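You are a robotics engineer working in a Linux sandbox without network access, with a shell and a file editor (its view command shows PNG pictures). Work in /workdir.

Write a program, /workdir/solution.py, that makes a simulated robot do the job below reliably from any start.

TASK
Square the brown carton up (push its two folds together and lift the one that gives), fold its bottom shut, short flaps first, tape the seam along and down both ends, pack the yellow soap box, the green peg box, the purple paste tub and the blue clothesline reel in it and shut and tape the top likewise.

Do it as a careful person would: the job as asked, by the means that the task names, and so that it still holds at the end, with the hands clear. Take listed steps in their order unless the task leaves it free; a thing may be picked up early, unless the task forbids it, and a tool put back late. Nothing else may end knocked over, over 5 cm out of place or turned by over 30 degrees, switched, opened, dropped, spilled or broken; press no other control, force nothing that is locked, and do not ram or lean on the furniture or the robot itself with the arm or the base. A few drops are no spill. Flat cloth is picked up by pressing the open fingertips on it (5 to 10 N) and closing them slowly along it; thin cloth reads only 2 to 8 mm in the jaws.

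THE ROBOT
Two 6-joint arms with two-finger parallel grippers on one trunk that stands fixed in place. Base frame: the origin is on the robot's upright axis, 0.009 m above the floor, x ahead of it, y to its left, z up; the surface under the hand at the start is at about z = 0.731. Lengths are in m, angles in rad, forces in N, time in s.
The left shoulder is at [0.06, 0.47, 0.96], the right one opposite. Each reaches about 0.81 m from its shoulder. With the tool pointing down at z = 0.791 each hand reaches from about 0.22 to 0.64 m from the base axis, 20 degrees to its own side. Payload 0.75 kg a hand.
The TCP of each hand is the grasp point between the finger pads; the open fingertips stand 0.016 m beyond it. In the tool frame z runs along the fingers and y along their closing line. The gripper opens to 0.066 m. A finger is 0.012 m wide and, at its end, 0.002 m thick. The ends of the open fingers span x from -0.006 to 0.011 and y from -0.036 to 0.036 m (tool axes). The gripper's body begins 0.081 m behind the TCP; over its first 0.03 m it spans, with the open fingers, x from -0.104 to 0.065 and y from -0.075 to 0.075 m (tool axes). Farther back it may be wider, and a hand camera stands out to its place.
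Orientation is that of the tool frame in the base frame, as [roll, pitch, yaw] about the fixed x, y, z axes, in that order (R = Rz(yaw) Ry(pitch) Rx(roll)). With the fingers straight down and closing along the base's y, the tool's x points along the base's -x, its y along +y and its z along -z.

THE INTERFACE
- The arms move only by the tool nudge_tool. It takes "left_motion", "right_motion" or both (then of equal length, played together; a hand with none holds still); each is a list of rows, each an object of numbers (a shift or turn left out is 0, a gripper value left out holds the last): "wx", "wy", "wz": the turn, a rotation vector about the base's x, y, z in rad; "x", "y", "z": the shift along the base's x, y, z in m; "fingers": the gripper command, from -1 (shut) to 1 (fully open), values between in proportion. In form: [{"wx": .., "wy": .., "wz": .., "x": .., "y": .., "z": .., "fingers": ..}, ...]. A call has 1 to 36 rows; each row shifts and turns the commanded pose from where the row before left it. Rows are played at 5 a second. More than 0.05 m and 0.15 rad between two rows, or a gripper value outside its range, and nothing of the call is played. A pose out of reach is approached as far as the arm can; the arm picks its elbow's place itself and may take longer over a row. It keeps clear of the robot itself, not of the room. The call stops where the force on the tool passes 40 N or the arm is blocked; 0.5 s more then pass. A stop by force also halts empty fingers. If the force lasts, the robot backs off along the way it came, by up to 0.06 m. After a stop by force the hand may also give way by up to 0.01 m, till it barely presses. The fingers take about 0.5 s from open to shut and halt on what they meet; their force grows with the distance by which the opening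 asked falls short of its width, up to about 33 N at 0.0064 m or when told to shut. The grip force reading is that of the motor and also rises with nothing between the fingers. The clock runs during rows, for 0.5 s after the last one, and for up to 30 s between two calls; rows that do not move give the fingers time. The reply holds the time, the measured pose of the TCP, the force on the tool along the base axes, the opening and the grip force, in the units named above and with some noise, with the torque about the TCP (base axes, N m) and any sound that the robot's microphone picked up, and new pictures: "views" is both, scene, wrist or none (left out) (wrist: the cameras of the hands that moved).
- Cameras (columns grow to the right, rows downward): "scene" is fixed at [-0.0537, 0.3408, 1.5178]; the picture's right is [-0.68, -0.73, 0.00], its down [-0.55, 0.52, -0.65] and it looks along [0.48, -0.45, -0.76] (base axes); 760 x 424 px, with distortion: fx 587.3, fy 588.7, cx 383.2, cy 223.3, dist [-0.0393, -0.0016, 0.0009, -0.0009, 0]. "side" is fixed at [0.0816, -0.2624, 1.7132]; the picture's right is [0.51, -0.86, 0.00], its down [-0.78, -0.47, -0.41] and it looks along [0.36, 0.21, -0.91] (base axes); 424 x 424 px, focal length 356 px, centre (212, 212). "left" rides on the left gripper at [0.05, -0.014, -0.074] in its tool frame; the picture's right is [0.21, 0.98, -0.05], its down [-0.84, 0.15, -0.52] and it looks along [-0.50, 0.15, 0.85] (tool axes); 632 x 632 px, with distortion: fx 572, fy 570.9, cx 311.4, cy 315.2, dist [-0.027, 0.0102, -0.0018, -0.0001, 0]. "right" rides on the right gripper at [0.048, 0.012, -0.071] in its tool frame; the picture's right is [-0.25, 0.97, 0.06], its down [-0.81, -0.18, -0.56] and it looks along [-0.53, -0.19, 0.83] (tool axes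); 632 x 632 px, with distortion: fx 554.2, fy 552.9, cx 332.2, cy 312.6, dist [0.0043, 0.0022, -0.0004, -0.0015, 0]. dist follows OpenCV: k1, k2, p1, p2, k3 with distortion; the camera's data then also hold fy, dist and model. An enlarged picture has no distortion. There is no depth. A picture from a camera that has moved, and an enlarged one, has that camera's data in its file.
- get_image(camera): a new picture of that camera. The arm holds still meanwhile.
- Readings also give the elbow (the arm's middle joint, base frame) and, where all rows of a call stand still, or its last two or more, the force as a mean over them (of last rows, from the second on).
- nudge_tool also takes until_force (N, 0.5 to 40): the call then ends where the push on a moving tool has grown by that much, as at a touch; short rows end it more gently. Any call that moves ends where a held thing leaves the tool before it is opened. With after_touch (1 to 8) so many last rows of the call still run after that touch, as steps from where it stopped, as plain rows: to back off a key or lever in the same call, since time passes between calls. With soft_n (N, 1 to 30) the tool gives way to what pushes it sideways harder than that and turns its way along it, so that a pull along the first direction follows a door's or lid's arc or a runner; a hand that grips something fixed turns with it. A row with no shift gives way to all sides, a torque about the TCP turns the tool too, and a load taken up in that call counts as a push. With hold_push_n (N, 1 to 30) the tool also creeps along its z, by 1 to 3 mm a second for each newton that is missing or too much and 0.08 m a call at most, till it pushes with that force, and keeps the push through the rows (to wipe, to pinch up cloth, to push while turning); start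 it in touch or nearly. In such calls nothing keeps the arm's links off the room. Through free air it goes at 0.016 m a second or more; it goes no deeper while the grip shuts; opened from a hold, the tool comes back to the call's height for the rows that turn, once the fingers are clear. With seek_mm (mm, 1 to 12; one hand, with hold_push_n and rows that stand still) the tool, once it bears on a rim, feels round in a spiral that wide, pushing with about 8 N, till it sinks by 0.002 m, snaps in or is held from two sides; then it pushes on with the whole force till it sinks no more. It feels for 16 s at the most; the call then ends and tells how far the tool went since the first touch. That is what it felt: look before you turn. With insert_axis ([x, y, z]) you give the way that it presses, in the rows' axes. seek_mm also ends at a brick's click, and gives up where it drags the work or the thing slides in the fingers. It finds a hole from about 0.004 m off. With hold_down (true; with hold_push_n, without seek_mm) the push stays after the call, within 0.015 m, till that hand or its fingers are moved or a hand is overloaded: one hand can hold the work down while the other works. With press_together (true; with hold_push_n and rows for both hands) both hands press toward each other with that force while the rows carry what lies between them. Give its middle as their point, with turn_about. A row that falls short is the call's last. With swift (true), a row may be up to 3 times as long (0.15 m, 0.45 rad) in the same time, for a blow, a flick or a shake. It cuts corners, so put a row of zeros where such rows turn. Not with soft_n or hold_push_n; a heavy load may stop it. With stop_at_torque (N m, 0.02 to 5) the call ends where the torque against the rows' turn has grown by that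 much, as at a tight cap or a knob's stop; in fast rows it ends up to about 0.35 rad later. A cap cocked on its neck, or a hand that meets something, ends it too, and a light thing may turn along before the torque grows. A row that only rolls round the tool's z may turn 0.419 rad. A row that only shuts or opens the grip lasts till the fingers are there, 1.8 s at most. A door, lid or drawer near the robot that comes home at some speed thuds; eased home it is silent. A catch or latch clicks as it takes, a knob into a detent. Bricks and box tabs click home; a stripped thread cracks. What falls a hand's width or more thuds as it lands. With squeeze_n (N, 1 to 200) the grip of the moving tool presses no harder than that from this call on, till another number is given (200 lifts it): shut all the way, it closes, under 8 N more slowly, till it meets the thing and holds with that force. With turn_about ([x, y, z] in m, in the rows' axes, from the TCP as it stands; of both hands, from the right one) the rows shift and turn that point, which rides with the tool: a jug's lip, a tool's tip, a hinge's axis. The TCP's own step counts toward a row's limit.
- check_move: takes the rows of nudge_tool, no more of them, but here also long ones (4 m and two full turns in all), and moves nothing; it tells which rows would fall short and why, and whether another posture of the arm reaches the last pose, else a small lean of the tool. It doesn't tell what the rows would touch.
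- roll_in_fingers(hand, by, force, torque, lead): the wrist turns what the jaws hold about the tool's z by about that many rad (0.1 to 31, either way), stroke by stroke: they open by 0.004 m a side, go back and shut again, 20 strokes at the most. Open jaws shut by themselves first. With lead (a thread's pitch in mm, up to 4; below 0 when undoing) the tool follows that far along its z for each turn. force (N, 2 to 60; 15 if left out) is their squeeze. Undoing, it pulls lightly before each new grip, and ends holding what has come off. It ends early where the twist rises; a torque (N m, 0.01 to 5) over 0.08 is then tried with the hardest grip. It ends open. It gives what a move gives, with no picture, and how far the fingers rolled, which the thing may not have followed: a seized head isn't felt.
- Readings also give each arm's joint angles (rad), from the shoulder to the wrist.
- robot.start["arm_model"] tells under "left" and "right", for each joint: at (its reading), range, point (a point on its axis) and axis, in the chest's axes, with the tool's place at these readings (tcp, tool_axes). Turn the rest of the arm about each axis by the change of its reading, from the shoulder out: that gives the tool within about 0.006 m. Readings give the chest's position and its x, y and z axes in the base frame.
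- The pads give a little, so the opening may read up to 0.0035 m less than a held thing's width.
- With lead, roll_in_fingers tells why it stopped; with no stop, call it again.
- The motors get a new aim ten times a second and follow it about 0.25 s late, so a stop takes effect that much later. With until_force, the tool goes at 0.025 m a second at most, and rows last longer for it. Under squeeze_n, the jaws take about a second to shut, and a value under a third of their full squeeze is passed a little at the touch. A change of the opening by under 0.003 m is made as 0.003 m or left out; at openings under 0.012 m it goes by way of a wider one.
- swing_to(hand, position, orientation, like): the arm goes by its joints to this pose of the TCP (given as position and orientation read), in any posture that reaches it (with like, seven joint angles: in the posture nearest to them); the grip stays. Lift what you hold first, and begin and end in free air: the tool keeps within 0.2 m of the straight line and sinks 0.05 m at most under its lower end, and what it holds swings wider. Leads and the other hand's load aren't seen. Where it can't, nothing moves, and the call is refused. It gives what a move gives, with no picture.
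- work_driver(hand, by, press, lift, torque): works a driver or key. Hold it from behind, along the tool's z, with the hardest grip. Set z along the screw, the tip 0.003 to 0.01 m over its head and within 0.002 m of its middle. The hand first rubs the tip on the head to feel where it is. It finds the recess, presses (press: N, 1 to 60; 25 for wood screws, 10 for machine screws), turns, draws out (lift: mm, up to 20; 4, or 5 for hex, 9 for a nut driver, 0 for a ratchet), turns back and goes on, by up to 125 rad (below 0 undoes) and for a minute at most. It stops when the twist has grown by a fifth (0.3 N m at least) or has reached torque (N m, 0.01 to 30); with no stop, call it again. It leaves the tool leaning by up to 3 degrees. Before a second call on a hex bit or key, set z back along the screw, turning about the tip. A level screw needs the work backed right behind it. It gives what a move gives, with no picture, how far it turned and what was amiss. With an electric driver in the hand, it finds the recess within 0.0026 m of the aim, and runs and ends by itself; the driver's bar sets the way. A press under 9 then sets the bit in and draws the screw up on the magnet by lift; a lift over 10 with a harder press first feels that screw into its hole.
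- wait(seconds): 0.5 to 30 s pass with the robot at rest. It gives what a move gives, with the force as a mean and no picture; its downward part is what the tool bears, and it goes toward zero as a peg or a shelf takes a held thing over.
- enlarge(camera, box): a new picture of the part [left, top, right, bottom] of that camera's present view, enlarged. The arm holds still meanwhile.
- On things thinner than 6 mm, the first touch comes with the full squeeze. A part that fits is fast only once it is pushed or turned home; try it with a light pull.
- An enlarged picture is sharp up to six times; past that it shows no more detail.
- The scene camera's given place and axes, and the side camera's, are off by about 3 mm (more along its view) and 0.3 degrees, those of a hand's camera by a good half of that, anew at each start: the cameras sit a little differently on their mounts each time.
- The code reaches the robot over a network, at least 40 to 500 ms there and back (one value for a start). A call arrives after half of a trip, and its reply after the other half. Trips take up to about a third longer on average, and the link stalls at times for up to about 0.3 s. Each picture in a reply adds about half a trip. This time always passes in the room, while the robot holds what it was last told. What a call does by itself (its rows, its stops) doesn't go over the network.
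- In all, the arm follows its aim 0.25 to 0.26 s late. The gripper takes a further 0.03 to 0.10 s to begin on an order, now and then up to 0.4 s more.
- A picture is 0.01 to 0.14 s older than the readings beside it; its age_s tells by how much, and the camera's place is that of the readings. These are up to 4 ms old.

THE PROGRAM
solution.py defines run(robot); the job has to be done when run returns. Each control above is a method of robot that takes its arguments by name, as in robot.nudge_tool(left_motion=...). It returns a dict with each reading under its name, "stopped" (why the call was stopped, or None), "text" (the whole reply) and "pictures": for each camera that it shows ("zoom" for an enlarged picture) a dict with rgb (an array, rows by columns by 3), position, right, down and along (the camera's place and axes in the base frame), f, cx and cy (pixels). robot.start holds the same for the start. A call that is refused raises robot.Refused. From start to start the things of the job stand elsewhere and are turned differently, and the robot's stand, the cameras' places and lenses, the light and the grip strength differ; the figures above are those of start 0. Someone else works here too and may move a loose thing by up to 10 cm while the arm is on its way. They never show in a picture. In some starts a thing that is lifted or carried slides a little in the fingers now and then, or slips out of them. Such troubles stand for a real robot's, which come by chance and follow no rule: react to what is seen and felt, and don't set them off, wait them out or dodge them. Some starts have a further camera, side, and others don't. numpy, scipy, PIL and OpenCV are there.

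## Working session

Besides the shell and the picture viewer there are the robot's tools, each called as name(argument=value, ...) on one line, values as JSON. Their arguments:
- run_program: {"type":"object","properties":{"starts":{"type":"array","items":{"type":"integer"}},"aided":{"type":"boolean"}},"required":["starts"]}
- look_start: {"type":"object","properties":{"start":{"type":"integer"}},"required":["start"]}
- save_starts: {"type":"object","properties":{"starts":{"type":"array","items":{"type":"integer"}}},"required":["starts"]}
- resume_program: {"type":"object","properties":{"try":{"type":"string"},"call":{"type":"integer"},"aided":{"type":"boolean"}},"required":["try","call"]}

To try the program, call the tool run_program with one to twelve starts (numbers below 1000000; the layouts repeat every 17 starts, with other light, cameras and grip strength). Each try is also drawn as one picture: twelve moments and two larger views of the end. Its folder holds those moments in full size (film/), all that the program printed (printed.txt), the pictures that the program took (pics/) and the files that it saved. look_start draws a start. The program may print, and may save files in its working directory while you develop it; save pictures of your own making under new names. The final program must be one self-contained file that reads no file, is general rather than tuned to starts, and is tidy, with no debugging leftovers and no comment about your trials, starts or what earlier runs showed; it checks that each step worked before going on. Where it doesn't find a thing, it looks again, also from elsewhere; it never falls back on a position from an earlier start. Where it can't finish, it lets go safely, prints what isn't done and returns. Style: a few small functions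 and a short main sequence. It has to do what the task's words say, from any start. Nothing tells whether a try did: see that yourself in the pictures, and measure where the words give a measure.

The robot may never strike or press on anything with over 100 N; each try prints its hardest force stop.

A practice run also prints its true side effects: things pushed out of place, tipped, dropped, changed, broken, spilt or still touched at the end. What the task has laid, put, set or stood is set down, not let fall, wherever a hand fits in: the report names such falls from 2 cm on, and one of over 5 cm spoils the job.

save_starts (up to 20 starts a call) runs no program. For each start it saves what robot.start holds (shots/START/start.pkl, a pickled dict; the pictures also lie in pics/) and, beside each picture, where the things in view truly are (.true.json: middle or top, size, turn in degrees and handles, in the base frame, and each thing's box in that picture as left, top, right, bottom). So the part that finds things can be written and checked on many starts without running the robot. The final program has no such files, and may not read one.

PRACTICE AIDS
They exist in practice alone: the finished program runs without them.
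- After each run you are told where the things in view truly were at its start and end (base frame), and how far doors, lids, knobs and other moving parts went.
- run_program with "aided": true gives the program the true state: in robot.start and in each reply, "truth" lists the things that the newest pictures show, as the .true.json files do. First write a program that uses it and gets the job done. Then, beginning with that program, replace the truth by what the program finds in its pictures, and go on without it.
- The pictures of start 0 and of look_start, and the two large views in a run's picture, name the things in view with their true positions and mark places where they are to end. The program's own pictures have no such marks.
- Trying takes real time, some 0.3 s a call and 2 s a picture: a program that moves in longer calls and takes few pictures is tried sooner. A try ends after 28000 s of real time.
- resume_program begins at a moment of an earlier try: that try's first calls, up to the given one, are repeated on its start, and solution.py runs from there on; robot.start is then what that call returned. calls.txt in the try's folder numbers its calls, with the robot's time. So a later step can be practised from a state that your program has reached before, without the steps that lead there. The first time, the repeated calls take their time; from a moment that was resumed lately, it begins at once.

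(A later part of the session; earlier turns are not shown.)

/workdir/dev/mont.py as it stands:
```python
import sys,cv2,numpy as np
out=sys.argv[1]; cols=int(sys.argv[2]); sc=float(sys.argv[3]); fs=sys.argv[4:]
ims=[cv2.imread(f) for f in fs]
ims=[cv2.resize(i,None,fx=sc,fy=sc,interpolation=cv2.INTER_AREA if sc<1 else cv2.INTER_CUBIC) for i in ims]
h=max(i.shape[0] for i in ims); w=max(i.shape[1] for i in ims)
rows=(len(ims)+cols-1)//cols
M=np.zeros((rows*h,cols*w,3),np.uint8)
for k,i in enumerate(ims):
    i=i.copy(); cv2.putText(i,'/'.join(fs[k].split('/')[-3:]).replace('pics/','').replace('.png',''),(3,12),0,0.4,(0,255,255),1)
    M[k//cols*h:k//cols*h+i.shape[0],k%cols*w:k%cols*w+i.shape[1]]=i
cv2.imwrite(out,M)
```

View /workdir/runs/002_start0/film.png

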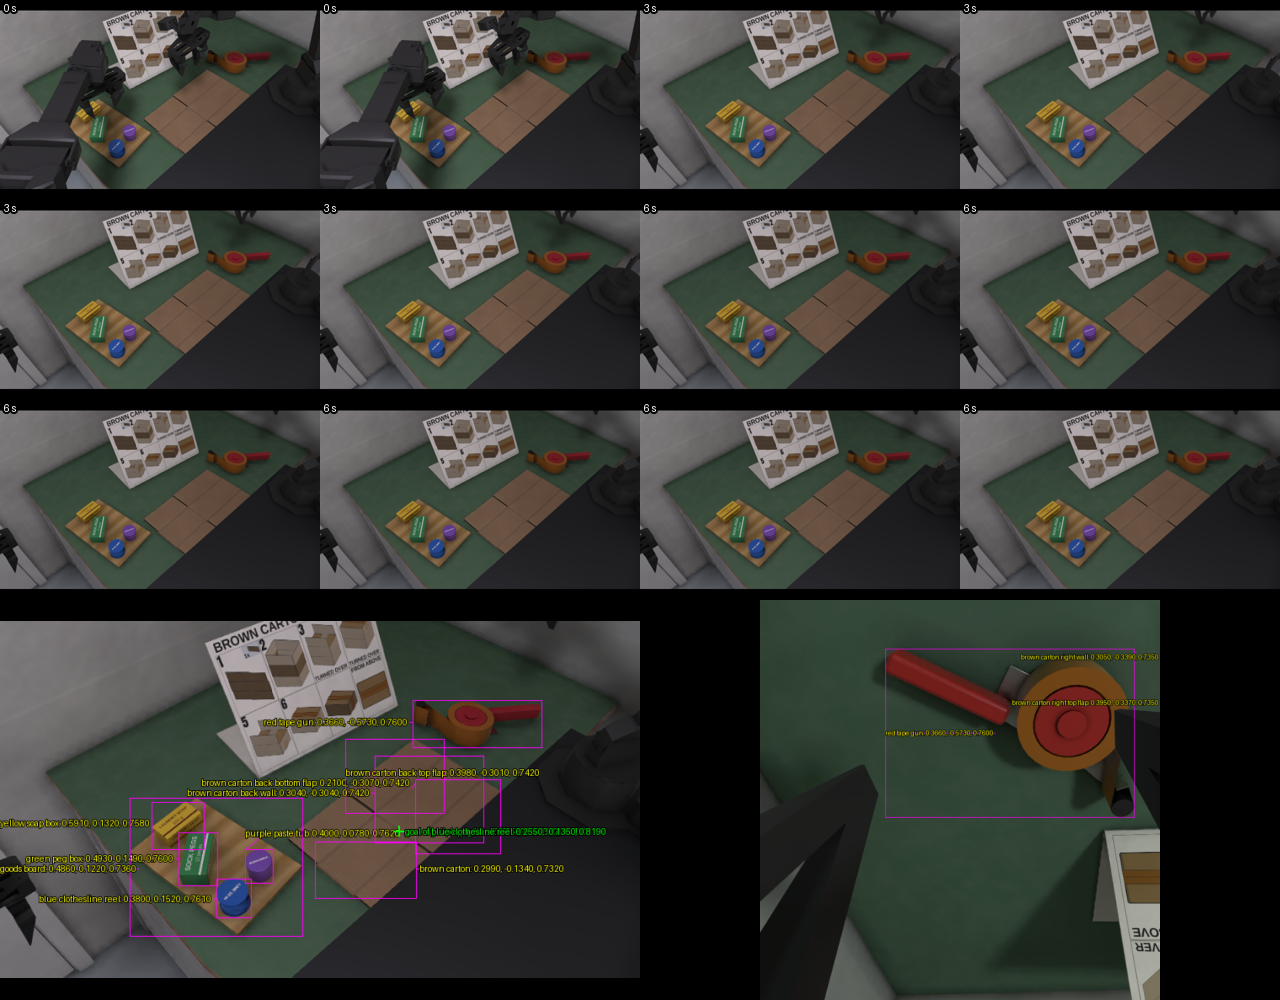

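View /workdir/runs/002_start0/pics/002_zoom.png

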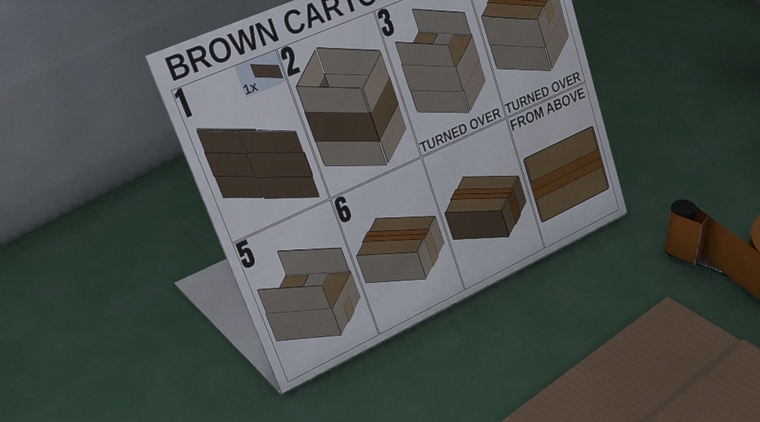

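View /workdir/runs/002_start0/pics/003_zoom.png

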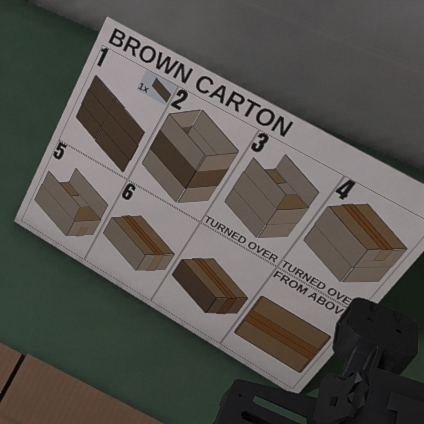

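View /workdir/runs/002_start0/pics/004_zoom.png

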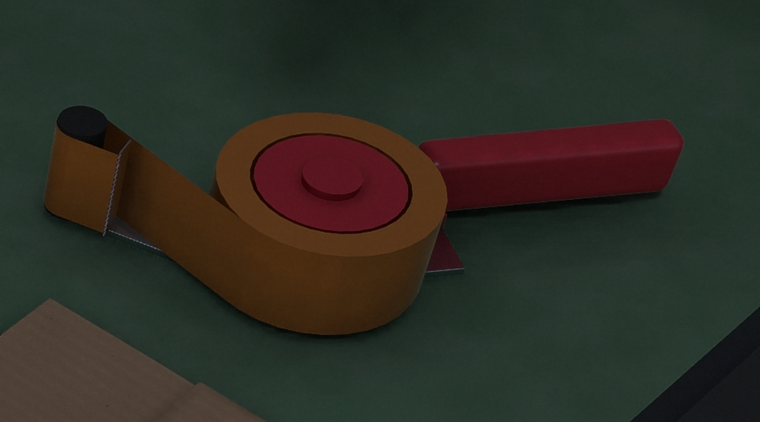

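View /workdir/runs/002_start0/pics/005_right.png

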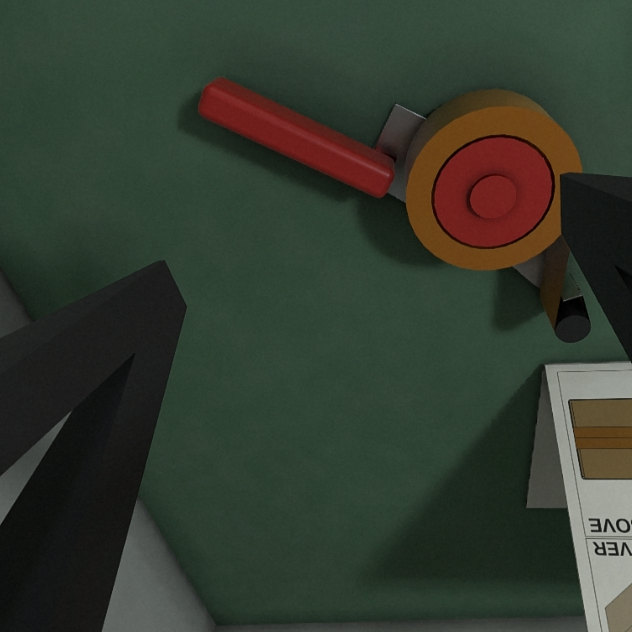

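```bash
cd /workdir && python3 -c "
import scipy,cv2,numpy,PIL;print(scipy.__version__,cv2.__version__,numpy.__version__)
try:
    import matplotlib; print('mpl')
except Exception as e: print(e)
"; which gcc cc g++
cat > dev/lib.py <<'E'
import numpy as np, pickle, os, cv2
from scipy.spatial.transform import Rotation as Rot
np.set_printoptions(precision=4,suppress=True,linewidth=200)
A=lambda *a: np.array(a,float)
def unit(v): v=np.asarray(v,float); return v/np.linalg.norm(v)
def rot(axis,deg): return Rot.from_rotvec(unit(axis)*np.radians(deg)).as_matrix()
X,Y,Z=np.eye(3)
def frame(z,y):
    z=unit(z); y=unit(np.asarray(y,float)-z*np.dot(y,z)); return np.column_stack([np.cross(y,z),y,z])
def framex(z,x):
    z=unit(z); x=unit(np.asarray(x,float)-z*np.dot(x,z)); return np.column_stack([x,np.cross(z,x),z])
def aim(az,down,roll=0):
    """tool pointing toward azimuth az, `down` degrees below level; roll 0: tool x on the underside"""
    return rot(Z,az)@rot(Y,90+down)@rot(Z,roll)
def rv(R): return Rot.from_matrix(R).as_rotvec()
SH={'left':A(.06,.47,.96),'right':A(.06,-.47,.96)}
class Bot:
    def __init__(s,robot,state=None):
        s.r=robot; s.last=robot.start; s.n=0
        s.cmd={h:s.meas(h) for h in SH}; s.T={}; s.mem={}
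        if state:
            d=pickle.load(open(state,'rb')); s.cmd=d['cmd']; s.n=d['n']; s.T=d['T']; s.mem=d.get('mem',{})
        s.upd(robot.start)
    def upd(s,r):
        for t in r.get('truth') or []: s.T[t['name']]=dict(t,n=s.n)
    def call(s,name,**k):
        r=getattr(s.r,name)(**k); s.n+=1
        if 'left_position' in r: s.last=r
        s.upd(r); s.save(); return r
    def save(s):
        os.makedirs('st',exist_ok=True); pickle.dump(dict(cmd=s.cmd,n=s.n,T=s.T,mem=s.mem,last={k:v for k,v in s.last.items() if k!='pictures'}),open(f'st/{s.n}.pkl','wb'))
    def meas(s,h): return np.array(s.last[h+'_position']),Rot.from_euler('xyz',s.last[h+'_orientation']).as_matrix()
    def F(s,h): return np.array(s.last[h+'_ft_force'])
    def show(s,tag='',hands=SH):
        for h in hands:
            p,R=s.meas(h)
            print(f'[{s.n}] t={s.last["t"]} {tag} {h[0]} p',p,'e',np.round((p-s.cmd[h][0])*1e3,1),'r',np.round(np.degrees(rv(R@s.cmd[h][1].T)),1),'F',s.F(h),'w',s.last[h+'_grip_width'],s.last[h+'_finger_force'],s.last['stopped'] or '')
        known=('t:','left_','right_','chest','left joints allow','right joints allow')
        ex=[l for l in s.last['text'].split('\n') if not l.startswith(known)]
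        if ex: print('    TXT',ex)
    def go(s,left=None,right=None,v=.04,w=.13,quiet=False,**k):
        """each: list of (p,R,grip) waypoints (None keeps)"""
        W={h:(x if isinstance(x,list) else [x]) for h,x in (('left',left),('right',right)) if x is not None}
        n=max(len(x) for x in W.values()); cur={h:s.cmd[h] for h in W}; rows={h:[] for h in W}; poses={h:[] for h in W}
        for i in range(n):
            seg={};m=1
            for h in W:
                wp=tuple(W[h][i]) if i<len(W[h]) else ()
                p,R,g=(wp+(None,)*3)[:3]
                p=cur[h][0] if p is None else np.array(p,float); R=cur[h][1] if R is None else R
                d=p-cur[h][0]; a=rv(R@cur[h][1].T); seg[h]=(d,a,g,cur[h]); cur[h]=(p,R)
                m=max(m,int(np.ceil(np.linalg.norm(d)/v-1e-9)),int(np.ceil(np.linalg.norm(a)/w-1e-9)))
            for h,(d,a,g,c) in seg.items():
                for j in range(m):
                    row=dict(zip(('x','y','z','wx','wy','wz'),map(float,np.r_[d,a]/m)))
                    if g is not None: row['fingers']=float(g)
                    rows[h].append(row); poses[h].append((c[0]+d*(j+1)/m,Rot.from_rotvec(a*(j+1)/m).as_matrix()@c[1]))
        N=len(next(iter(rows.values())))
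        for a in range(0,N,36):
            kk=dict(k)
            if a+36<N: kk.pop('views',None)
            r=s.call('nudge_tool',**{h+'_motion':rows[h][a:a+36] for h in W},**kk)
            for h in W: s.cmd[h]=poses[h][min(N,a+36)-1]
            if r['stopped'] or 'hold_push_n' in k or 'soft_n' in k:
                for h in W: s.cmd[h]=s.meas(h)
            s.save()
            if r['stopped']: break
        if not quiet: s.show('',W)
        return r
    def swing(s,h,p,R,like=None):
        k={} if like is None else dict(like=list(map(float,like)))
        r=s.call('swing_to',hand=h,position=list(map(float,p)),orientation=list(map(float,Rot.from_matrix(R).as_euler('xyz'))),**k)
        s.cmd[h]=(np.array(p,float),R) if not r['stopped'] else s.meas(h); s.save(); s.show('swing',[h]); return r
    def pic(s,cam): return s.call('get_image',camera=cam)['pictures'][cam]
    def zoom(s,cam,box): return s.call('enlarge',camera=cam,box=[int(x) for x in box])['pictures']['zoom']
    def carton(s):
        o=[]
        for k,t in s.T.items():
            if t['n']!=s.n: continue
            if 'now' in t: o.append(f"{k[13:].replace(' flap','').replace('bottom','B').replace('top','T')}={t['now']:.0f}")
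            elif k in('brown carton','brown carton inside') or 'tape' in k: o.append(f"{k}:{t.get('centre',t.get('top'))} y{t['yaw']} t{t.get('tilt')}")
        print('    ',s.n,'; '.join(sorted(o)))
def K(c): return np.array([[c['f'],0,c['cx']],[0,c.get('fy',c['f']),c['cy']],[0,0,1.]])
def CR(c): return np.array([c['right'],c['down'],c['along']],float)
def proj(c,P):
    P=np.atleast_2d(P); q=(P-np.array(c['position']))@CR(c).T
    return cv2.projectPoints(q,np.zeros(3),np.zeros(3),K(c),np.array(c.get('dist',np.zeros(5)),float))[0].reshape(-1,2)
def rays(c,uv):
    n=cv2.undistortPoints(np.array(uv,float).reshape(-1,1,2),K(c),np.array(c.get('dist',np.zeros(5)),float)).reshape(-1,2)
    return np.c_[n,np.ones(len(n))]@CR(c)
def onz(c,uv,z):
    d=rays(c,uv); p=np.array(c['position']); return p+d*((z-p[2])/d[:,2:3])
E
cat > solution.py <<'E'
import sys; sys.path.insert(0,'/workdir/dev')
from lib import *
def run(robot):
    b=Bot(robot)
    D=aim(0,90)
    b.go(left=(A(.38,.3,1.0),D),right=(A(.30,-.55,1.0),D))
    print(b.last['right_joint angles'])
    b.go(right=(A(.42,-.5,.92),rot(Y,25)@D),views='wrist')
    b.go(right=(A(.42,-.46,.84),rot(Y,25)@D),views='wrist')
    b.go(right=(A(.36,-.44,.82),aim(-30,80)),views='wrist')
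    b.zoom('scene',[400,0,660,170])
    b.go(right=(A(.36,-.44,.95),D))
    b.go(right=(A(.33,-.15,.80),aim(45,90)))
    b.zoom('scene',[300,20,640,260])
    b.go(right=(A(.33,-.15,.80),aim(-45,90),-1))
    b.zoom('scene',[300,20,640,260])
    b.go(right=(A(.33,-.15,.80),D))
    b.go(right=(A(.48,-.15,.80),D))
    for z in (.76,.75,.745,.74,.735,.73,.72,.71):
        b.go(right=(A(.48,-.15,z),D),v=.01)
    b.go(right=[(None,)]*3)
    b.go(right=[(None,)]*3)
    b.go(right=(A(.48,-.15,.80),D))
    b.go(right=(A(.48,-.15,.70),D),until_force=4)
    b.go(right=(A(.48,-.15,.80),D))
E
```

```text
1.16.1 4.12.0 2.3.5
No module named 'matplotlib'which: no gcc in (/usr/local/sbin:/usr/local/bin:/usr/sbin:/usr/bin:/sbin:/bin)
which: no cc in (/usr/local/sbin:/usr/local/bin:/usr/sbin:/usr/bin:/sbin:/bin)
which: no g++ in (/usr/local/sbin:/usr/local/bin:/usr/sbin:/usr/bin:/sbin:/bin)
```

run_program(starts=[0], aided=true)

```text
start 0: the program ran to its end; ended at 34 s after 25 calls; force stops 2, the hardest at 48 N; side effects: none; picture: runs/003_start0/film.png
truly, at the start (base frame, m): brown carton middle [0.299, -0.134, 0.732], turned -88.0 degrees; yellow soap box middle [0.591, 0.132, 0.758], turned -82.0 degrees; brown carton inside top [0.255, -0.135, 0.819], turned -88.0 degrees; green peg box middle [0.493, 0.149, 0.76], turned -43.0 degrees; purple paste tub middle [0.4, 0.078, 0.762], turned 71.0 degrees; blue clothesline reel middle [0.38, 0.152, 0.761], turned 101.0 degrees; goods board middle [0.486, 0.122, 0.736], turned 100.0 degrees; brown carton left wall middle [0.299, -0.099, 0.739], turned to 2.0 degrees (shut 90.0, open 0.0); brown carton left top flap middle [0.388, -0.097, 0.739], turned to 0.0 degrees (shut 90.0, open 0.0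); brown carton front top flap middle [0.393, -0.132, 0.732], turned to 0.0 degrees (shut 90.0, open 0.0); brown carton left bottom flap middle [0.209, -0.102, 0.739], turned to 0.0 degrees (shut 90.0, open 0.0); brown carton front bottom flap middle [0.206, -0.137, 0.732], turned to 0.0 degrees (shut 90.0, open 0.0); brown carton back wall middle [0.304, -0.304, 0.742], turned to 178.0 degrees (shut 90.0, open 0.0); brown carton back top flap middle [0.398, -0.301, 0.742], turned to 0.0 degrees (shut 90.0, open 0.0); brown carton back bottom flap middle [0.21, -0.307, 0.742], turned to 0.0 degrees (shut 90.0, open 0.0); carton leaflet middle [0.676, -0.295, 0.863], turned -95.0 degrees
truly, at the end (base frame, m): brown carton middle [0.299, -0.134, 0.732], turned -88.0 degrees; yellow soap box middle [0.591, 0.132, 0.758], turned -82.0 degrees; brown carton inside top [0.255, -0.135, 0.819], turned -88.0 degrees; green peg box middle [0.493, 0.149, 0.76], turned -43.0 degrees; purple paste tub middle [0.4, 0.078, 0.762], turned 71.0 degrees; blue clothesline reel middle [0.38, 0.152, 0.761], turned 101.0 degrees; brown carton front top flap middle [0.393, -0.132, 0.732], turned to 0.0 degrees (shut 90.0, open 0.0); brown carton left top flap middle [0.388, -0.097, 0.739], turned to 0.0 degrees (shut 90.0, open 0.0); brown carton back top flap middle [0.398, -0.301, 0.742], turned to 0.0 degrees (shut 90.0, open 0.0); brown carton left wall middle [0.299, -0.099, 0.739], turned to 2.0 degrees (shut 90.0, open 0.0); carton leaflet middle [0.676, -0.295, 0.863], turned -95.0 degrees; brown carton back wall middle [0.304, -0.304, 0.742], turned to 178.0 degrees (shut 90.0, open 0.0); goods board middle [0.486, 0.122, 0.736], turned 100.0 degrees; brown carton left bottom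 flap middle [0.209, -0.102, 0.739], turned to 0.0 degrees (shut 90.0, open 0.0); brown carton front bottom flap middle [0.206, -0.137, 0.732], turned to 0.0 degrees (shut 90.0, open 0.0); brown carton back bottom flap middle [0.21, -0.307, 0.742], turned to 0.0 degrees (shut 90.0, open 0.0)
truly, parts that move: brown carton left wall turns from 90 (shut) to 0 (open) degrees: 2 at the start, 2 to 2 on the way, 2 at the end; brown carton left top flap turns from 90 (shut) to 0 (open) degrees: 0 at the start, 0 to 0 on the way, 0 at the end; brown carton front top flap turns from 90 (shut) to 0 (open) degrees: 0 at the start, 0 to 0 on the way, 0 at the end; brown carton left bottom flap turns from 90 (shut) to 0 (open) degrees: 0 at the start, 0 to 0 on the way, 0 at the end; brown carton front bottom flap turns from 90 (shut) to 0 (open) degrees: 0 at the start, 0 to 0 on the way, 0 at the end; brown carton back wall turns from 90 (shut) to 0 (open) degrees: 178 at the start, 178 to 178 on the way, 178 at the end; brown carton back top flap turns from 90 (shut) to 0 (open) degrees: 0 at the start, 0 to 0 on the way, 0 at the end; brown carton back bottom flap turns from 90 (shut) to 0 (open) degrees: 0 at the start, 0 to 0 on the way, 0 at the end
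[15] t=22.6  r p [ 0.4749 -0.1526  0.7478] e [-5.1 -2.6  2.8] r [-0.2  0.3 -0.1] F [-6.1 -5.   7. ] w 0.0 25.8 
[16] t=23.4  r p [ 0.475  -0.1526  0.7477] e [-5.  -2.6  7.7] r [-0.2  0.3 -0.1] F [-6.2 -6.4 12.8] w 0.0 25.8 
[17] t=24.2  r p [ 0.4751 -0.1526  0.7476] e [-4.9 -2.6 12.6] r [-0.1  0.3 -0.1] F [-9.6 -8.8 20.3] w 0.0 26.2 
[18] t=25.1  r p [ 0.4752 -0.1526  0.7476] e [-4.8 -2.6 17.6] r [-0.1  0.3 -0.1] F [-14.1 -11.5  25.4] w 0.0 25.4 
[19] t=26.1  r p [ 0.4763 -0.1541  0.7478] e [0. 0. 0.] r [0. 0. 0.] F [-0.5  0.   0.1] w 0.0 0.1 stopped in row 1 (right hand): the force on the tool passed its limit at 44 N (the readings are from after the stop); the commanded pose is now the measured one
    TXT ['stops so far: 1, the hardest at 44 N', 'stopped in row 1 (right hand): the force on the tool passed its limit at 44 N (the readings are from after the stop); the commanded pose is now the measured one']
[20] t=27.6  r p [ 0.4765 -0.1534  0.748 ] e [0. 0. 0.] r [0. 0. 0.] F [-0.1 -0.2  5.3] w 0.0 0.0 stopped in row 4 (right hand): the force on the tool passed its limit at 48 N (the readings are from after the stop); the commanded pose is now the measured one
    TXT ['stops so far: 2, the hardest at 48 N', 'stopped in row 4 (right hand): the force on the tool passed its limit at 48 N (the readings are from after the stop); the commanded pose is now the measured one']
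[21] t=28.8  r p [ 0.4765 -0.1535  0.748 ] e [ 0.  -0.1  0. ] r [0. 0. 0.] F [ 0.6 -0.1  5.1] w 0.0 0.1 
    TXT ['stops so far: 2, the hardest at 48 N']
[22] t=30.1  r p [ 0.4765 -0.1535  0.748 ] e [ 0.  -0.1  0. ] r [0. 0. 0.] F [-0.2 -0.7  4.5] w 0.0 0.0 
    TXT ['stops so far: 2, the hardest at 48 N']
[23] t=31.1  r p [ 0.4777 -0.1526  0.7842] e [ -2.3  -2.6 -15.8] r [-0.8  1.  -0.1] F [-0.9 -1.  -3.6] w 0.0 0.0 
    TXT ['stops so far: 2, the hardest at 48 N']
[24] t=32.9  r p [ 0.4805 -0.1504  0.7812] e [0. 0. 0.] r [0. 0. 0.] F [-1.4 -0.1 -1.7] w 0.0 0.0 stopped in row 1 (right hand): the force on the tool changed by as much as was asked; the commanded pose now lies on the row's line, as far along as the tool got
    TXT ['stops so far: 2, the hardest at 48 N', "stopped in row 1 (right hand): the force on the tool changed by as much as was asked; the commanded pose now lies on the row's line, as far along as the tool got"]
[25] t=33.7  r p [ 0.479  -0.1515  0.7922] e [-1.  -1.5 -7.8] r [-0.6  0.7 -0.1] F [-0.1  0.1 -3.9] w 0.0 0.0 
    TXT ['stops so far: 2, the hardest at 48 N']
```

```bash
cd /workdir; head -16 runs/003_start0/printed.txt; ls runs/003_start0/pics; cd runs/003_start0/pics; python3 /workdir/dev/mont.py /workdir/pics/a.png 3 1 002_right.png 003_right.png 004_right.png;  python3 /workdir/dev/mont.py /workdir/pics/b.png 2 1 *zoom.png
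```

```text
[1] t=2.8  l p [0.3797 0.2969 0.9993] e [-0.3 -3.1 -0.7] r [-0.1  0.4 -0.1] F [ 3.9 -3.6  1.3] w 0.0659 0.1 
[1] t=2.8  r p [ 0.2948 -0.549   1.0026] e [-5.2  1.   2.6] r [ 1.3  0.3 -0.1] F [-3.4  1.2 -2.4] w 0.0659 0.0 
[-0.34, -0.339, 0.0, 2.114, 0.021, 1.381, -0.344]
[2] t=4.3  r p [ 0.4148 -0.4988  0.9237] e [-5.2  1.2  3.7] r [ 1.2 -0.  -0.2] F [-5.1  0.4 -0.9] w 0.0659 0.0 
[3] t=5.6  r p [ 0.4186 -0.4585  0.8476] e [-1.4  1.5  7.6] r [ 1.1 -0.6 -0.3] F [ 0.  -0.5  0.8] w 0.0659 0.1 
[4] t=7.8  r p [ 0.3567 -0.4406  0.8221] e [-3.3 -0.6  2.1] r [ 0.6 -0.1 -0.2] F [ 4.3  0.2 -1.8] w 0.0659 0.1 
[6] t=9.6  r p [ 0.3534 -0.4393  0.9474] e [-6.6  0.7 -2.6] r [ 0.9  1.  -0.1] F [-0.2  1.1 -3.3] w 0.0659 0.0 
[7] t=12.1  r p [ 0.3275 -0.155   0.8014] e [-2.5 -5.   1.4] r [ 0.3  1.  -0.5] F [-4.2 -3.6 -0.1] w 0.0659 0.1 
[9] t=15.5  r p [ 0.3294 -0.153   0.8011] e [-0.6 -3.   1.1] r [-0.3 -0.6 -0. ] F [ 1.6  1.2 -0.4] w 0.0 25.1 
[11] t=17.8  r p [ 0.3279 -0.1515  0.801 ] e [-2.1 -1.5  1. ] r [ 0.1 -0.3 -0.4] F [0.7 1.2 0.1] w 0.0 25.8 
[12] t=19.4  r p [ 0.4735 -0.1541  0.7974] e [-6.5 -4.1 -2.6] r [-0.1  0.2 -0.3] F [-5.4 -4.9  1.4] w 0.0 25.7 
[13] t=20.9  r p [ 0.4753 -0.1527  0.7601] e [-4.7 -2.7  0.1] r [-0.1  0.3 -0.2] F [-5.  -3.5  0.8] w 0.0 26.0 
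[14] t=21.7  r p [ 0.4746 -0.153   0.749 ] e [-5.4 -3.  -1. ] r [-0.2  0.4 -0.2] F [-5.6 -4.5  2.3] w 0.0 25.8 
[15] t=22.6  r p [ 0.4749 -0.1526  0.7478] e [-5.1 -2.6  2.8] r [-0.2  0.3 -0.1] F [-6.1 -5.   7. ] w 0.0 25.8 
[16] t=23.4  r p [ 0.475  -0.1526  0.7477] e [-5.  -2.6  7.7] r [-0.2  0.3 -0.1] F [-6.2 -6.4 12.8] w 0.0 25.8 
[17] t=24.2  r p [ 0.4751 -0.1526  0.7476] e [-4.9 -2.6 12.6] r [-0.1  0.3 -0.1] F [-9.6 -8.8 20.3] w 0.0 26.2 
000_left.json
000_left.png
000_right.json
000_right.png
000_scene.json
000_scene.png
000_side.json
000_side.png
002_right.json
002_right.png
003_right.json
003_right.png
005_right.json
005_right.png
006_zoom.json
006_zoom.png
010_zoom.json
010_zoom.png
012_zoom.json
012_zoom.png[ WARN:0@0.026] global loadsave.cpp:275 findDecoder imread_('004_right.png'): can't open/read file: check file path/integrity
Traceback (most recent call last):
  File "/workdir/dev/mont.py", line 4, in <module>
    ims=[cv2.resize(i,None,fx=sc,fy=sc,interpolation=cv2.INTER_AREA if sc<1 else cv2.INTER_CUBIC) for i in ims]
         ~~~~~~~~~~^^^^^^^^^^^^^^^^^^^^^^^^^^^^^^^^^^^^^^^^^^^^^^^^^^^^^^^^^^^^^^^^^^^^^^^^^^^^^^
cv2.error: OpenCV(4.12.0) /io/opencv/modules/imgproc/src/resize.cpp:4208: error: (-215:Assertion failed) !ssize.empty() in function 'resize'
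```

View /workdir/pics/a.png

```text
The path /workdir/pics/a.png does not exist. Please provide a valid path.
```

View /workdir/pics/b.png

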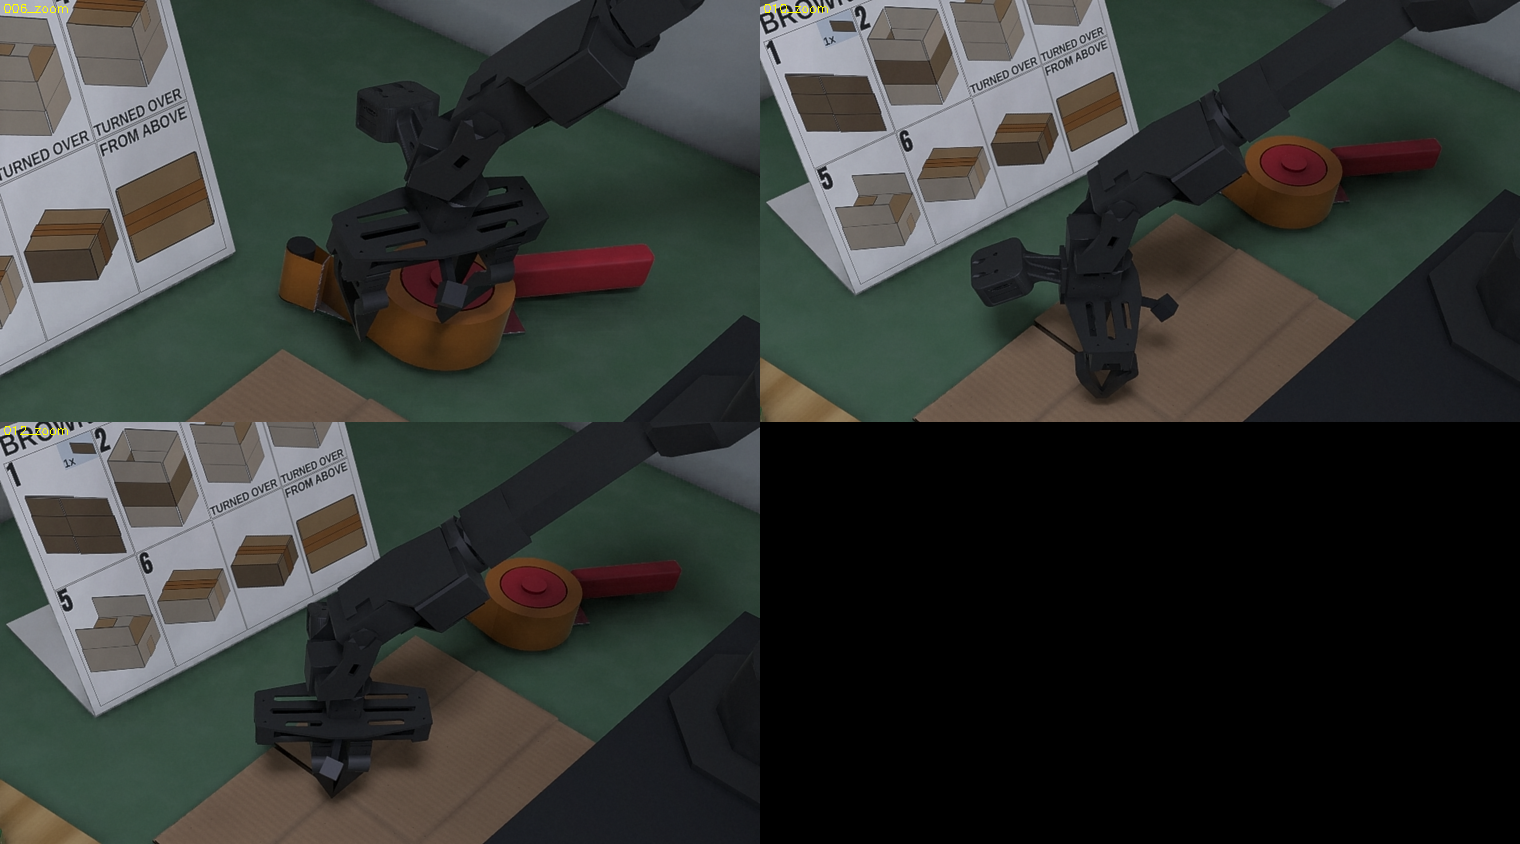

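```bash
cd /workdir/runs/003_start0/pics; python3 /workdir/dev/mont.py /workdir/pics/a.png 3 1 002_right.png 003_right.png 005_right.png
```

```text
(no output)
```

View /workdir/pics/a.png

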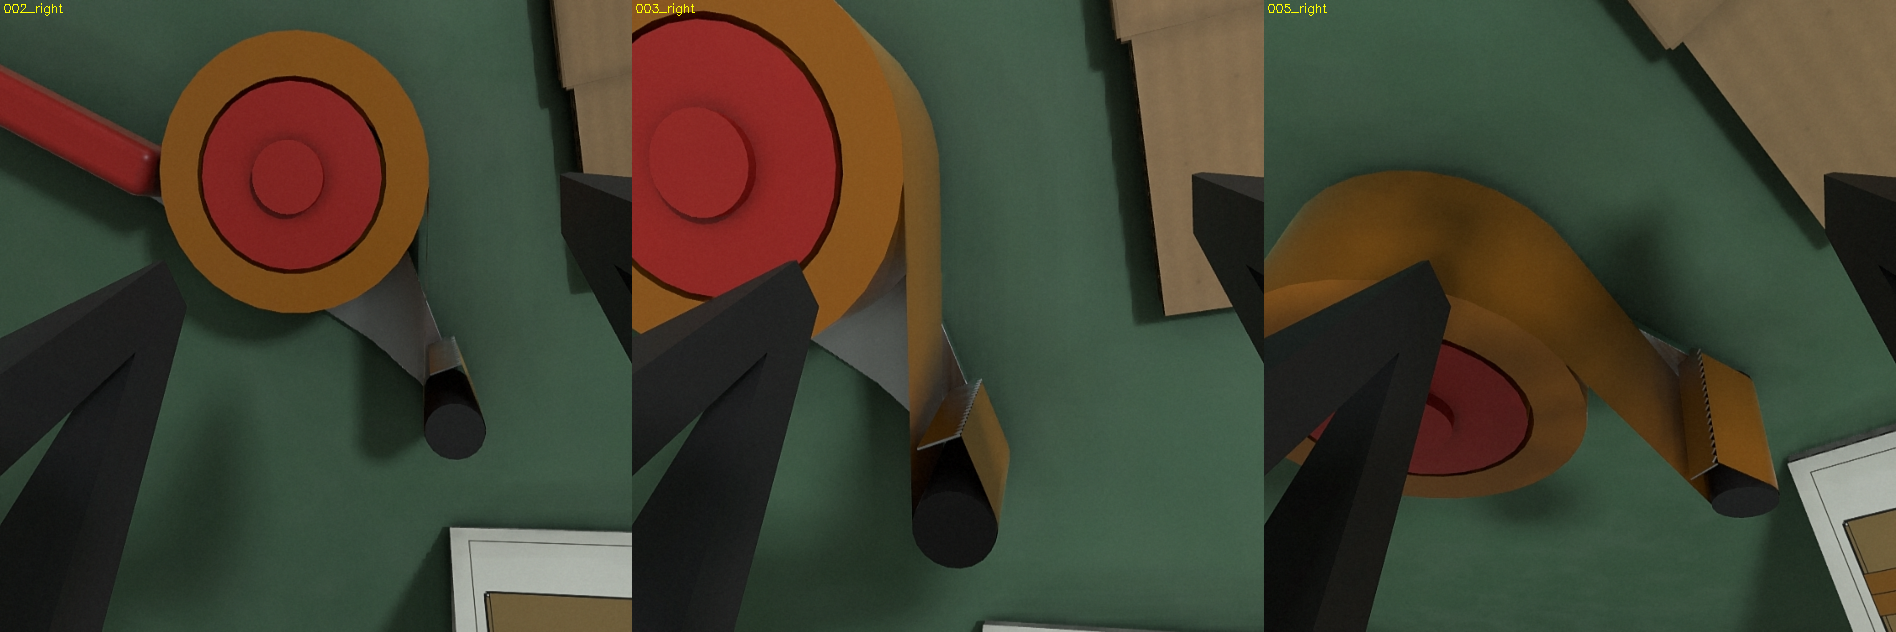

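```bash
cd /workdir && cat >> dev/lib.py <<'E'
import json
def load(f):
    f=f.replace('.png','').replace('.json',''); c=json.load(open(f+'.json')); c['rgb']=cv2.imread(f+'.png')[:,:,::-1].copy(); return c
def ortho(c,x0,x1,y0,y1,z,res=.001):
    xs=np.arange(x1,x0,-res); ys=np.arange(y1,y0,-res); P=np.stack(np.broadcast_arrays(xs[:,None],ys[None],z),-1)
    uv=proj(c,P.reshape(-1,3)).reshape(len(xs),len(ys),2).astype(np.float32)
    return cv2.remap(c['rgb'],uv[...,0],uv[...,1],cv2.INTER_LINEAR)
def imsave(f,im): cv2.imwrite(f,np.ascontiguousarray(im[:,:,::-1]))
E
cat > /tmp/a.py <<'E'
import sys; sys.path.insert(0,'/workdir/dev')
from lib import *
c=load('runs/003_start0/pics/002_right')
z=.731+.052
print('roll',onz(c,[[160,172],[429,172],[295,30],[295,313]],z))
print('roller',onz(c,[[425,431],[486,431],[455,403],[455,460]],z))
print('blade',onz(c,[[462,366],[430,374]],z))
print('hub',onz(c,[[252,176],[323,176],[288,139],[288,214]],z+.006))
c=load('runs/003_start0/pics/003_right')
print('roller',onz(c,[[912-632,530],[998-632,530],[955-632,491],[955-632,568]],z))
print('blade',onz(c,[[962-632,434],[918-632,448]],z))
print('hub',onz(c,[[699-632,162]],z+.006))
c=load('runs/002_start0/pics/005_right')
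a=ortho(c,.25,.55,-.8,-.42,z,.0005);b=ortho(c,.25,.55,-.8,-.42,.731+.04,.0005)
imsave('pics/a.png',np.clip(np.hstack([a,b])*1.6,0,255).astype(np.uint8))
c=load('shots/0/pics/000_scene'); c2=load('shots/13/pics/000_scene'); c3=load('shots/1/pics/000_scene')
for z in (.80,.82,.83,.84,.86):
    print(z,onz(c,[[343,424],[680,128]],z).ravel(),onz(c2,[[262/.75,(355-318)/.75],[540/.75,(630-318)/.75]],z).ravel(),onz(c3,[[183/.75,300/.75]],z))
E
python3 /tmp/a.py
```

```text
roll [[ 0.3602 -0.5859  0.783 ]
 [ 0.3846 -0.4778  0.783 ]
 [ 0.3206 -0.518   0.783 ]
 [ 0.4293 -0.5427  0.783 ]]
roller [[ 0.4892 -0.4989  0.783 ]
 [ 0.4932 -0.4741  0.783 ]
 [ 0.4791 -0.4845  0.783 ]
 [ 0.5039 -0.4888  0.783 ]]
blade [[ 0.464  -0.4789  0.783 ]
 [ 0.4651 -0.4923  0.783 ]]
hub [[ 0.3713 -0.5461  0.789 ]
 [ 0.3775 -0.5183  0.789 ]
 [ 0.3608 -0.5287  0.789 ]
 [ 0.3889 -0.5352  0.789 ]]
roller [[ 0.4884 -0.5039  0.783 ]
 [ 0.4918 -0.4781  0.783 ]
 [ 0.4778 -0.4882  0.783 ]
 [ 0.5023 -0.4935  0.783 ]]
blade [[ 0.4608 -0.4823  0.783 ]
 [ 0.463  -0.4961  0.783 ]]
hub [[ 0.3711 -0.5354  0.789 ]]
0.8 [ 0.1916  0.1797  0.8     0.1869 -0.6607  0.8   ] [ 0.1338 -0.6891  0.8     0.1648  0.4282  0.8   ] [[ 0.1701 -0.3354  0.8   ]]
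0.82 [ 0.1848  0.1842  0.82    0.1802 -0.6328  0.82  ] [ 0.1527 -0.6388  0.82    0.1824  0.4346  0.82  ] [[ 0.1748 -0.3434  0.82  ]]
0.83 [ 0.1814  0.1865  0.83    0.1768 -0.6188  0.83  ] [ 0.1622 -0.6137  0.83    0.1913  0.4378  0.83  ] [[ 0.1772 -0.3474  0.83  ]]
0.84 [ 0.178   0.1887  0.84    0.1735 -0.6049  0.84  ] [ 0.1716 -0.5886  0.84    0.2001  0.441   0.84  ] [[ 0.1796 -0.3515  0.84  ]]
0.86 [ 0.1711  0.1932  0.86    0.1668 -0.577   0.86  ] [ 0.1905 -0.5383  0.86    0.2178  0.4474  0.86  ] [[ 0.1844 -0.3595  0.86  ]]
```

View /workdir/pics/a.png

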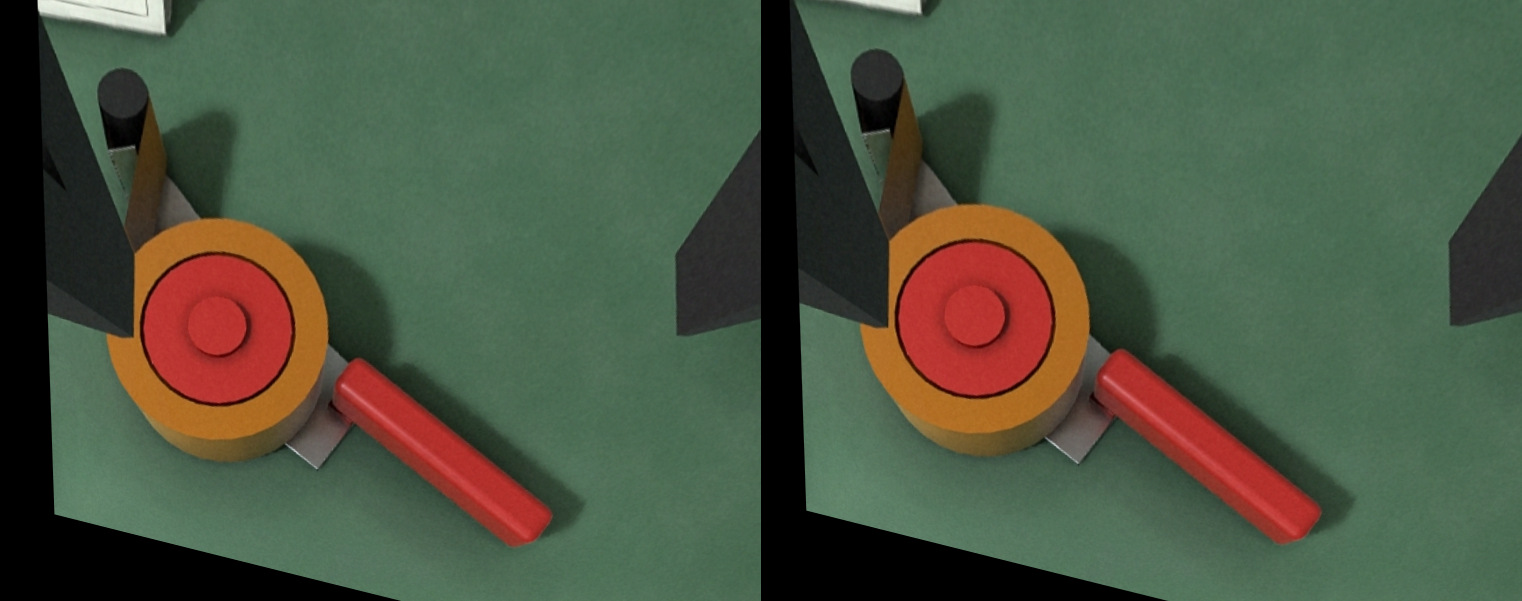

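```bash
cd /workdir && cat > solution.py <<'E'
import sys; sys.path.insert(0,'/workdir/dev')
from lib import *
def run(robot):
    b=Bot(robot)
    D=aim(0,90)
    c=robot.start['pictures']['scene']
    b.go(left=(A(.38,.5,1.0),D))
    p=A(.40,-.1,.86)
    v=unit(c['position']-p)
    z=unit(np.cross(v,Z))
    if z[0]<0:z=-z
    for i,(R,g) in enumerate(((frame(z,v),1),(framex(z,-v),1),(framex(z,-v),-1))):
        b.go(right=(p+z*.1+A(0,0,.03),R,g))
        pm,Rm=b.meas('right')
        u=proj(c,pm-Rm[:,2]*.12)[0]
        zc=b.zoom('scene',[u[0]-170,u[1]-110,u[0]+170,u[1]+110])
        a=np.arange(-.33,.05,.0005); bb=np.arange(-.16,.10,.0005)
        ax=Rm[:,0] if i==0 else Rm[:,1]
        P=pm+a[None,:,None]*Rm[:,2]+bb[:,None,None]*ax
        uv=proj(zc,P.reshape(-1,3)).reshape(len(bb),len(a),2).astype(np.float32)
        im=np.clip(cv2.remap(zc['rgb'],uv[...,0],uv[...,1],1)*2.,0,255).astype(np.uint8)
        for k in range(-15,3): im[::4,int((k*.02+.33)/.0005)]=(255,255,0) if k%5 else (255,0,0)
        for k in range(-7,5): im[int((k*.02+.16)/.0005),::4]=(255,255,0) if k%5 else (255,0,0)
        imsave(f'h{i}.png',im)
E
```

```text
(no output)
```

run_program(starts=[0], aided=true)

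```text
start 0: the program ran to its end; ended at 11 s after 7 calls; force stops 0; side effects: none; picture: runs/004_start0/film.png
truly, at the start (base frame, m): brown carton middle [0.299, -0.134, 0.732], turned -88.0 degrees; yellow soap box middle [0.591, 0.132, 0.758], turned -82.0 degrees; brown carton inside top [0.255, -0.135, 0.819], turned -88.0 degrees; green peg box middle [0.493, 0.149, 0.76], turned -43.0 degrees; purple paste tub middle [0.4, 0.078, 0.762], turned 71.0 degrees; blue clothesline reel middle [0.38, 0.152, 0.761], turned 101.0 degrees; goods board middle [0.486, 0.122, 0.736], turned 100.0 degrees; brown carton left wall middle [0.299, -0.099, 0.739], turned to 2.0 degrees (shut 90.0, open 0.0); brown carton left top flap middle [0.388, -0.097, 0.739], turned to 0.0 degrees (shut 90.0, open 0.0); brown carton front top flap middle [0.393, -0.132, 0.732], turned to 0.0 degrees (shut 90.0, open 0.0); brown carton left bottom flap middle [0.209, -0.102, 0.739], turned to 0.0 degrees (shut 90.0, open 0.0); brown carton front bottom flap middle [0.206, -0.137, 0.732], turned to 0.0 degrees (shut 90.0, open 0.0); brown carton back wall middle [0.304, -0.304, 0.742], turned to 178.0 degrees (shut 90.0, open 0.0); brown carton back top flap middle [0.398, -0.301, 0.742], turned to 0.0 degrees (shut 90.0, open 0.0); brown carton back bottom flap middle [0.21, -0.307, 0.742], turned to 0.0 degrees (shut 90.0, open 0.0); carton leaflet middle [0.676, -0.295, 0.863], turned -95.0 degrees
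truly, at the end (base frame, m): brown carton middle [0.299, -0.134, 0.732], turned -88.0 degrees; yellow soap box middle [0.591, 0.132, 0.758], turned -82.0 degrees; brown carton inside top [0.255, -0.135, 0.819], turned -88.0 degrees; green peg box middle [0.493, 0.149, 0.76], turned -43.0 degrees; purple paste tub middle [0.4, 0.078, 0.762], turned 71.0 degrees; blue clothesline reel middle [0.38, 0.152, 0.761], turned 101.0 degrees; brown carton left top flap middle [0.388, -0.097, 0.739], turned to 0.0 degrees (shut 90.0, open 0.0); brown carton front top flap middle [0.393, -0.132, 0.732], turned to 0.0 degrees (shut 90.0, open 0.0); brown carton left wall middle [0.299, -0.099, 0.739], turned to 2.0 degrees (shut 90.0, open 0.0); brown carton left bottom flap middle [0.209, -0.102, 0.739], turned to 0.0 degrees (shut 90.0, open 0.0); goods board middle [0.486, 0.122, 0.736], turned 100.0 degrees; brown carton front bottom flap middle [0.206, -0.137, 0.732], turned to 0.0 degrees (shut 90.0, open 0.0); brown carton back top flap middle [0.398, -0.301, 0.742], turned to 0.0 degrees (shut 90.0, open 0.0); brown carton back wall middle [0.304, -0.304, 0.742], turned to 178.0 degrees (shut 90.0, open 0.0); brown carton back bottom flap middle [0.21, -0.307, 0.742], turned to 0.0 degrees (shut 90.0, open 0.0); carton leaflet middle [0.676, -0.295, 0.863], turned -95.0 degrees
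truly, parts that move: brown carton left wall turns from 90 (shut) to 0 (open) degrees: 2 at the start, 2 to 2 on the way, 2 at the end; brown carton left top flap turns from 90 (shut) to 0 (open) degrees: 0 at the start, 0 to 0 on the way, 0 at the end; brown carton front top flap turns from 90 (shut) to 0 (open) degrees: 0 at the start, 0 to 0 on the way, 0 at the end; brown carton left bottom flap turns from 90 (shut) to 0 (open) degrees: 0 at the start, 0 to 0 on the way, 0 at the end; brown carton front bottom flap turns from 90 (shut) to 0 (open) degrees: 0 at the start, 0 to 0 on the way, 0 at the end; brown carton back wall turns from 90 (shut) to 0 (open) degrees: 178 at the start, 178 to 178 on the way, 178 at the end; brown carton back top flap turns from 90 (shut) to 0 (open) degrees: 0 at the start, 0 to 0 on the way, 0 at the end; brown carton back bottom flap turns from 90 (shut) to 0 (open) degrees: 0 at the start, 0 to 0 on the way, 0 at the end
[1] t=2.4  l p [0.3795 0.4975 1.0017] e [-0.5 -2.5  1.7] r [-0.7  0.2  0. ] F [ 4.  -0.4  1.1] w 0.0659 0.1 
[2] t=4.9  r p [ 0.4089 -0.0719  0.9424] e [-60.8 -43.6  52.4] r [-27.2  26.3   0.5] F [-0.7  0.8  2.2] w 0.0659 0.1 
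    TXT ["right hand out of reach, approached as far as the arm can: row 8 (row 8: the arm can't take that pose from this posture; short by 0.007 m and 0.052 rad)"]
[4] t=8.6  r p [ 0.4124 -0.0798  0.9358] e [-57.3 -51.5  45.8] r [ -1.5   1.1 -37.8] F [-1.6 -4.7  2.4] w 0.0659 0.0 
[6] t=10.2  r p [ 0.4123 -0.079   0.9365] e [-57.4 -50.7  46.5] r [ -1.5   0.9 -37.6] F [-1.3 -4.5  3. ] w 0.0 25.5
```

```bash
cd /workdir/runs/004_start0; python3 /workdir/dev/mont.py /workdir/pics/a.png 2 1 h?.png
```

```text
(no output)
```

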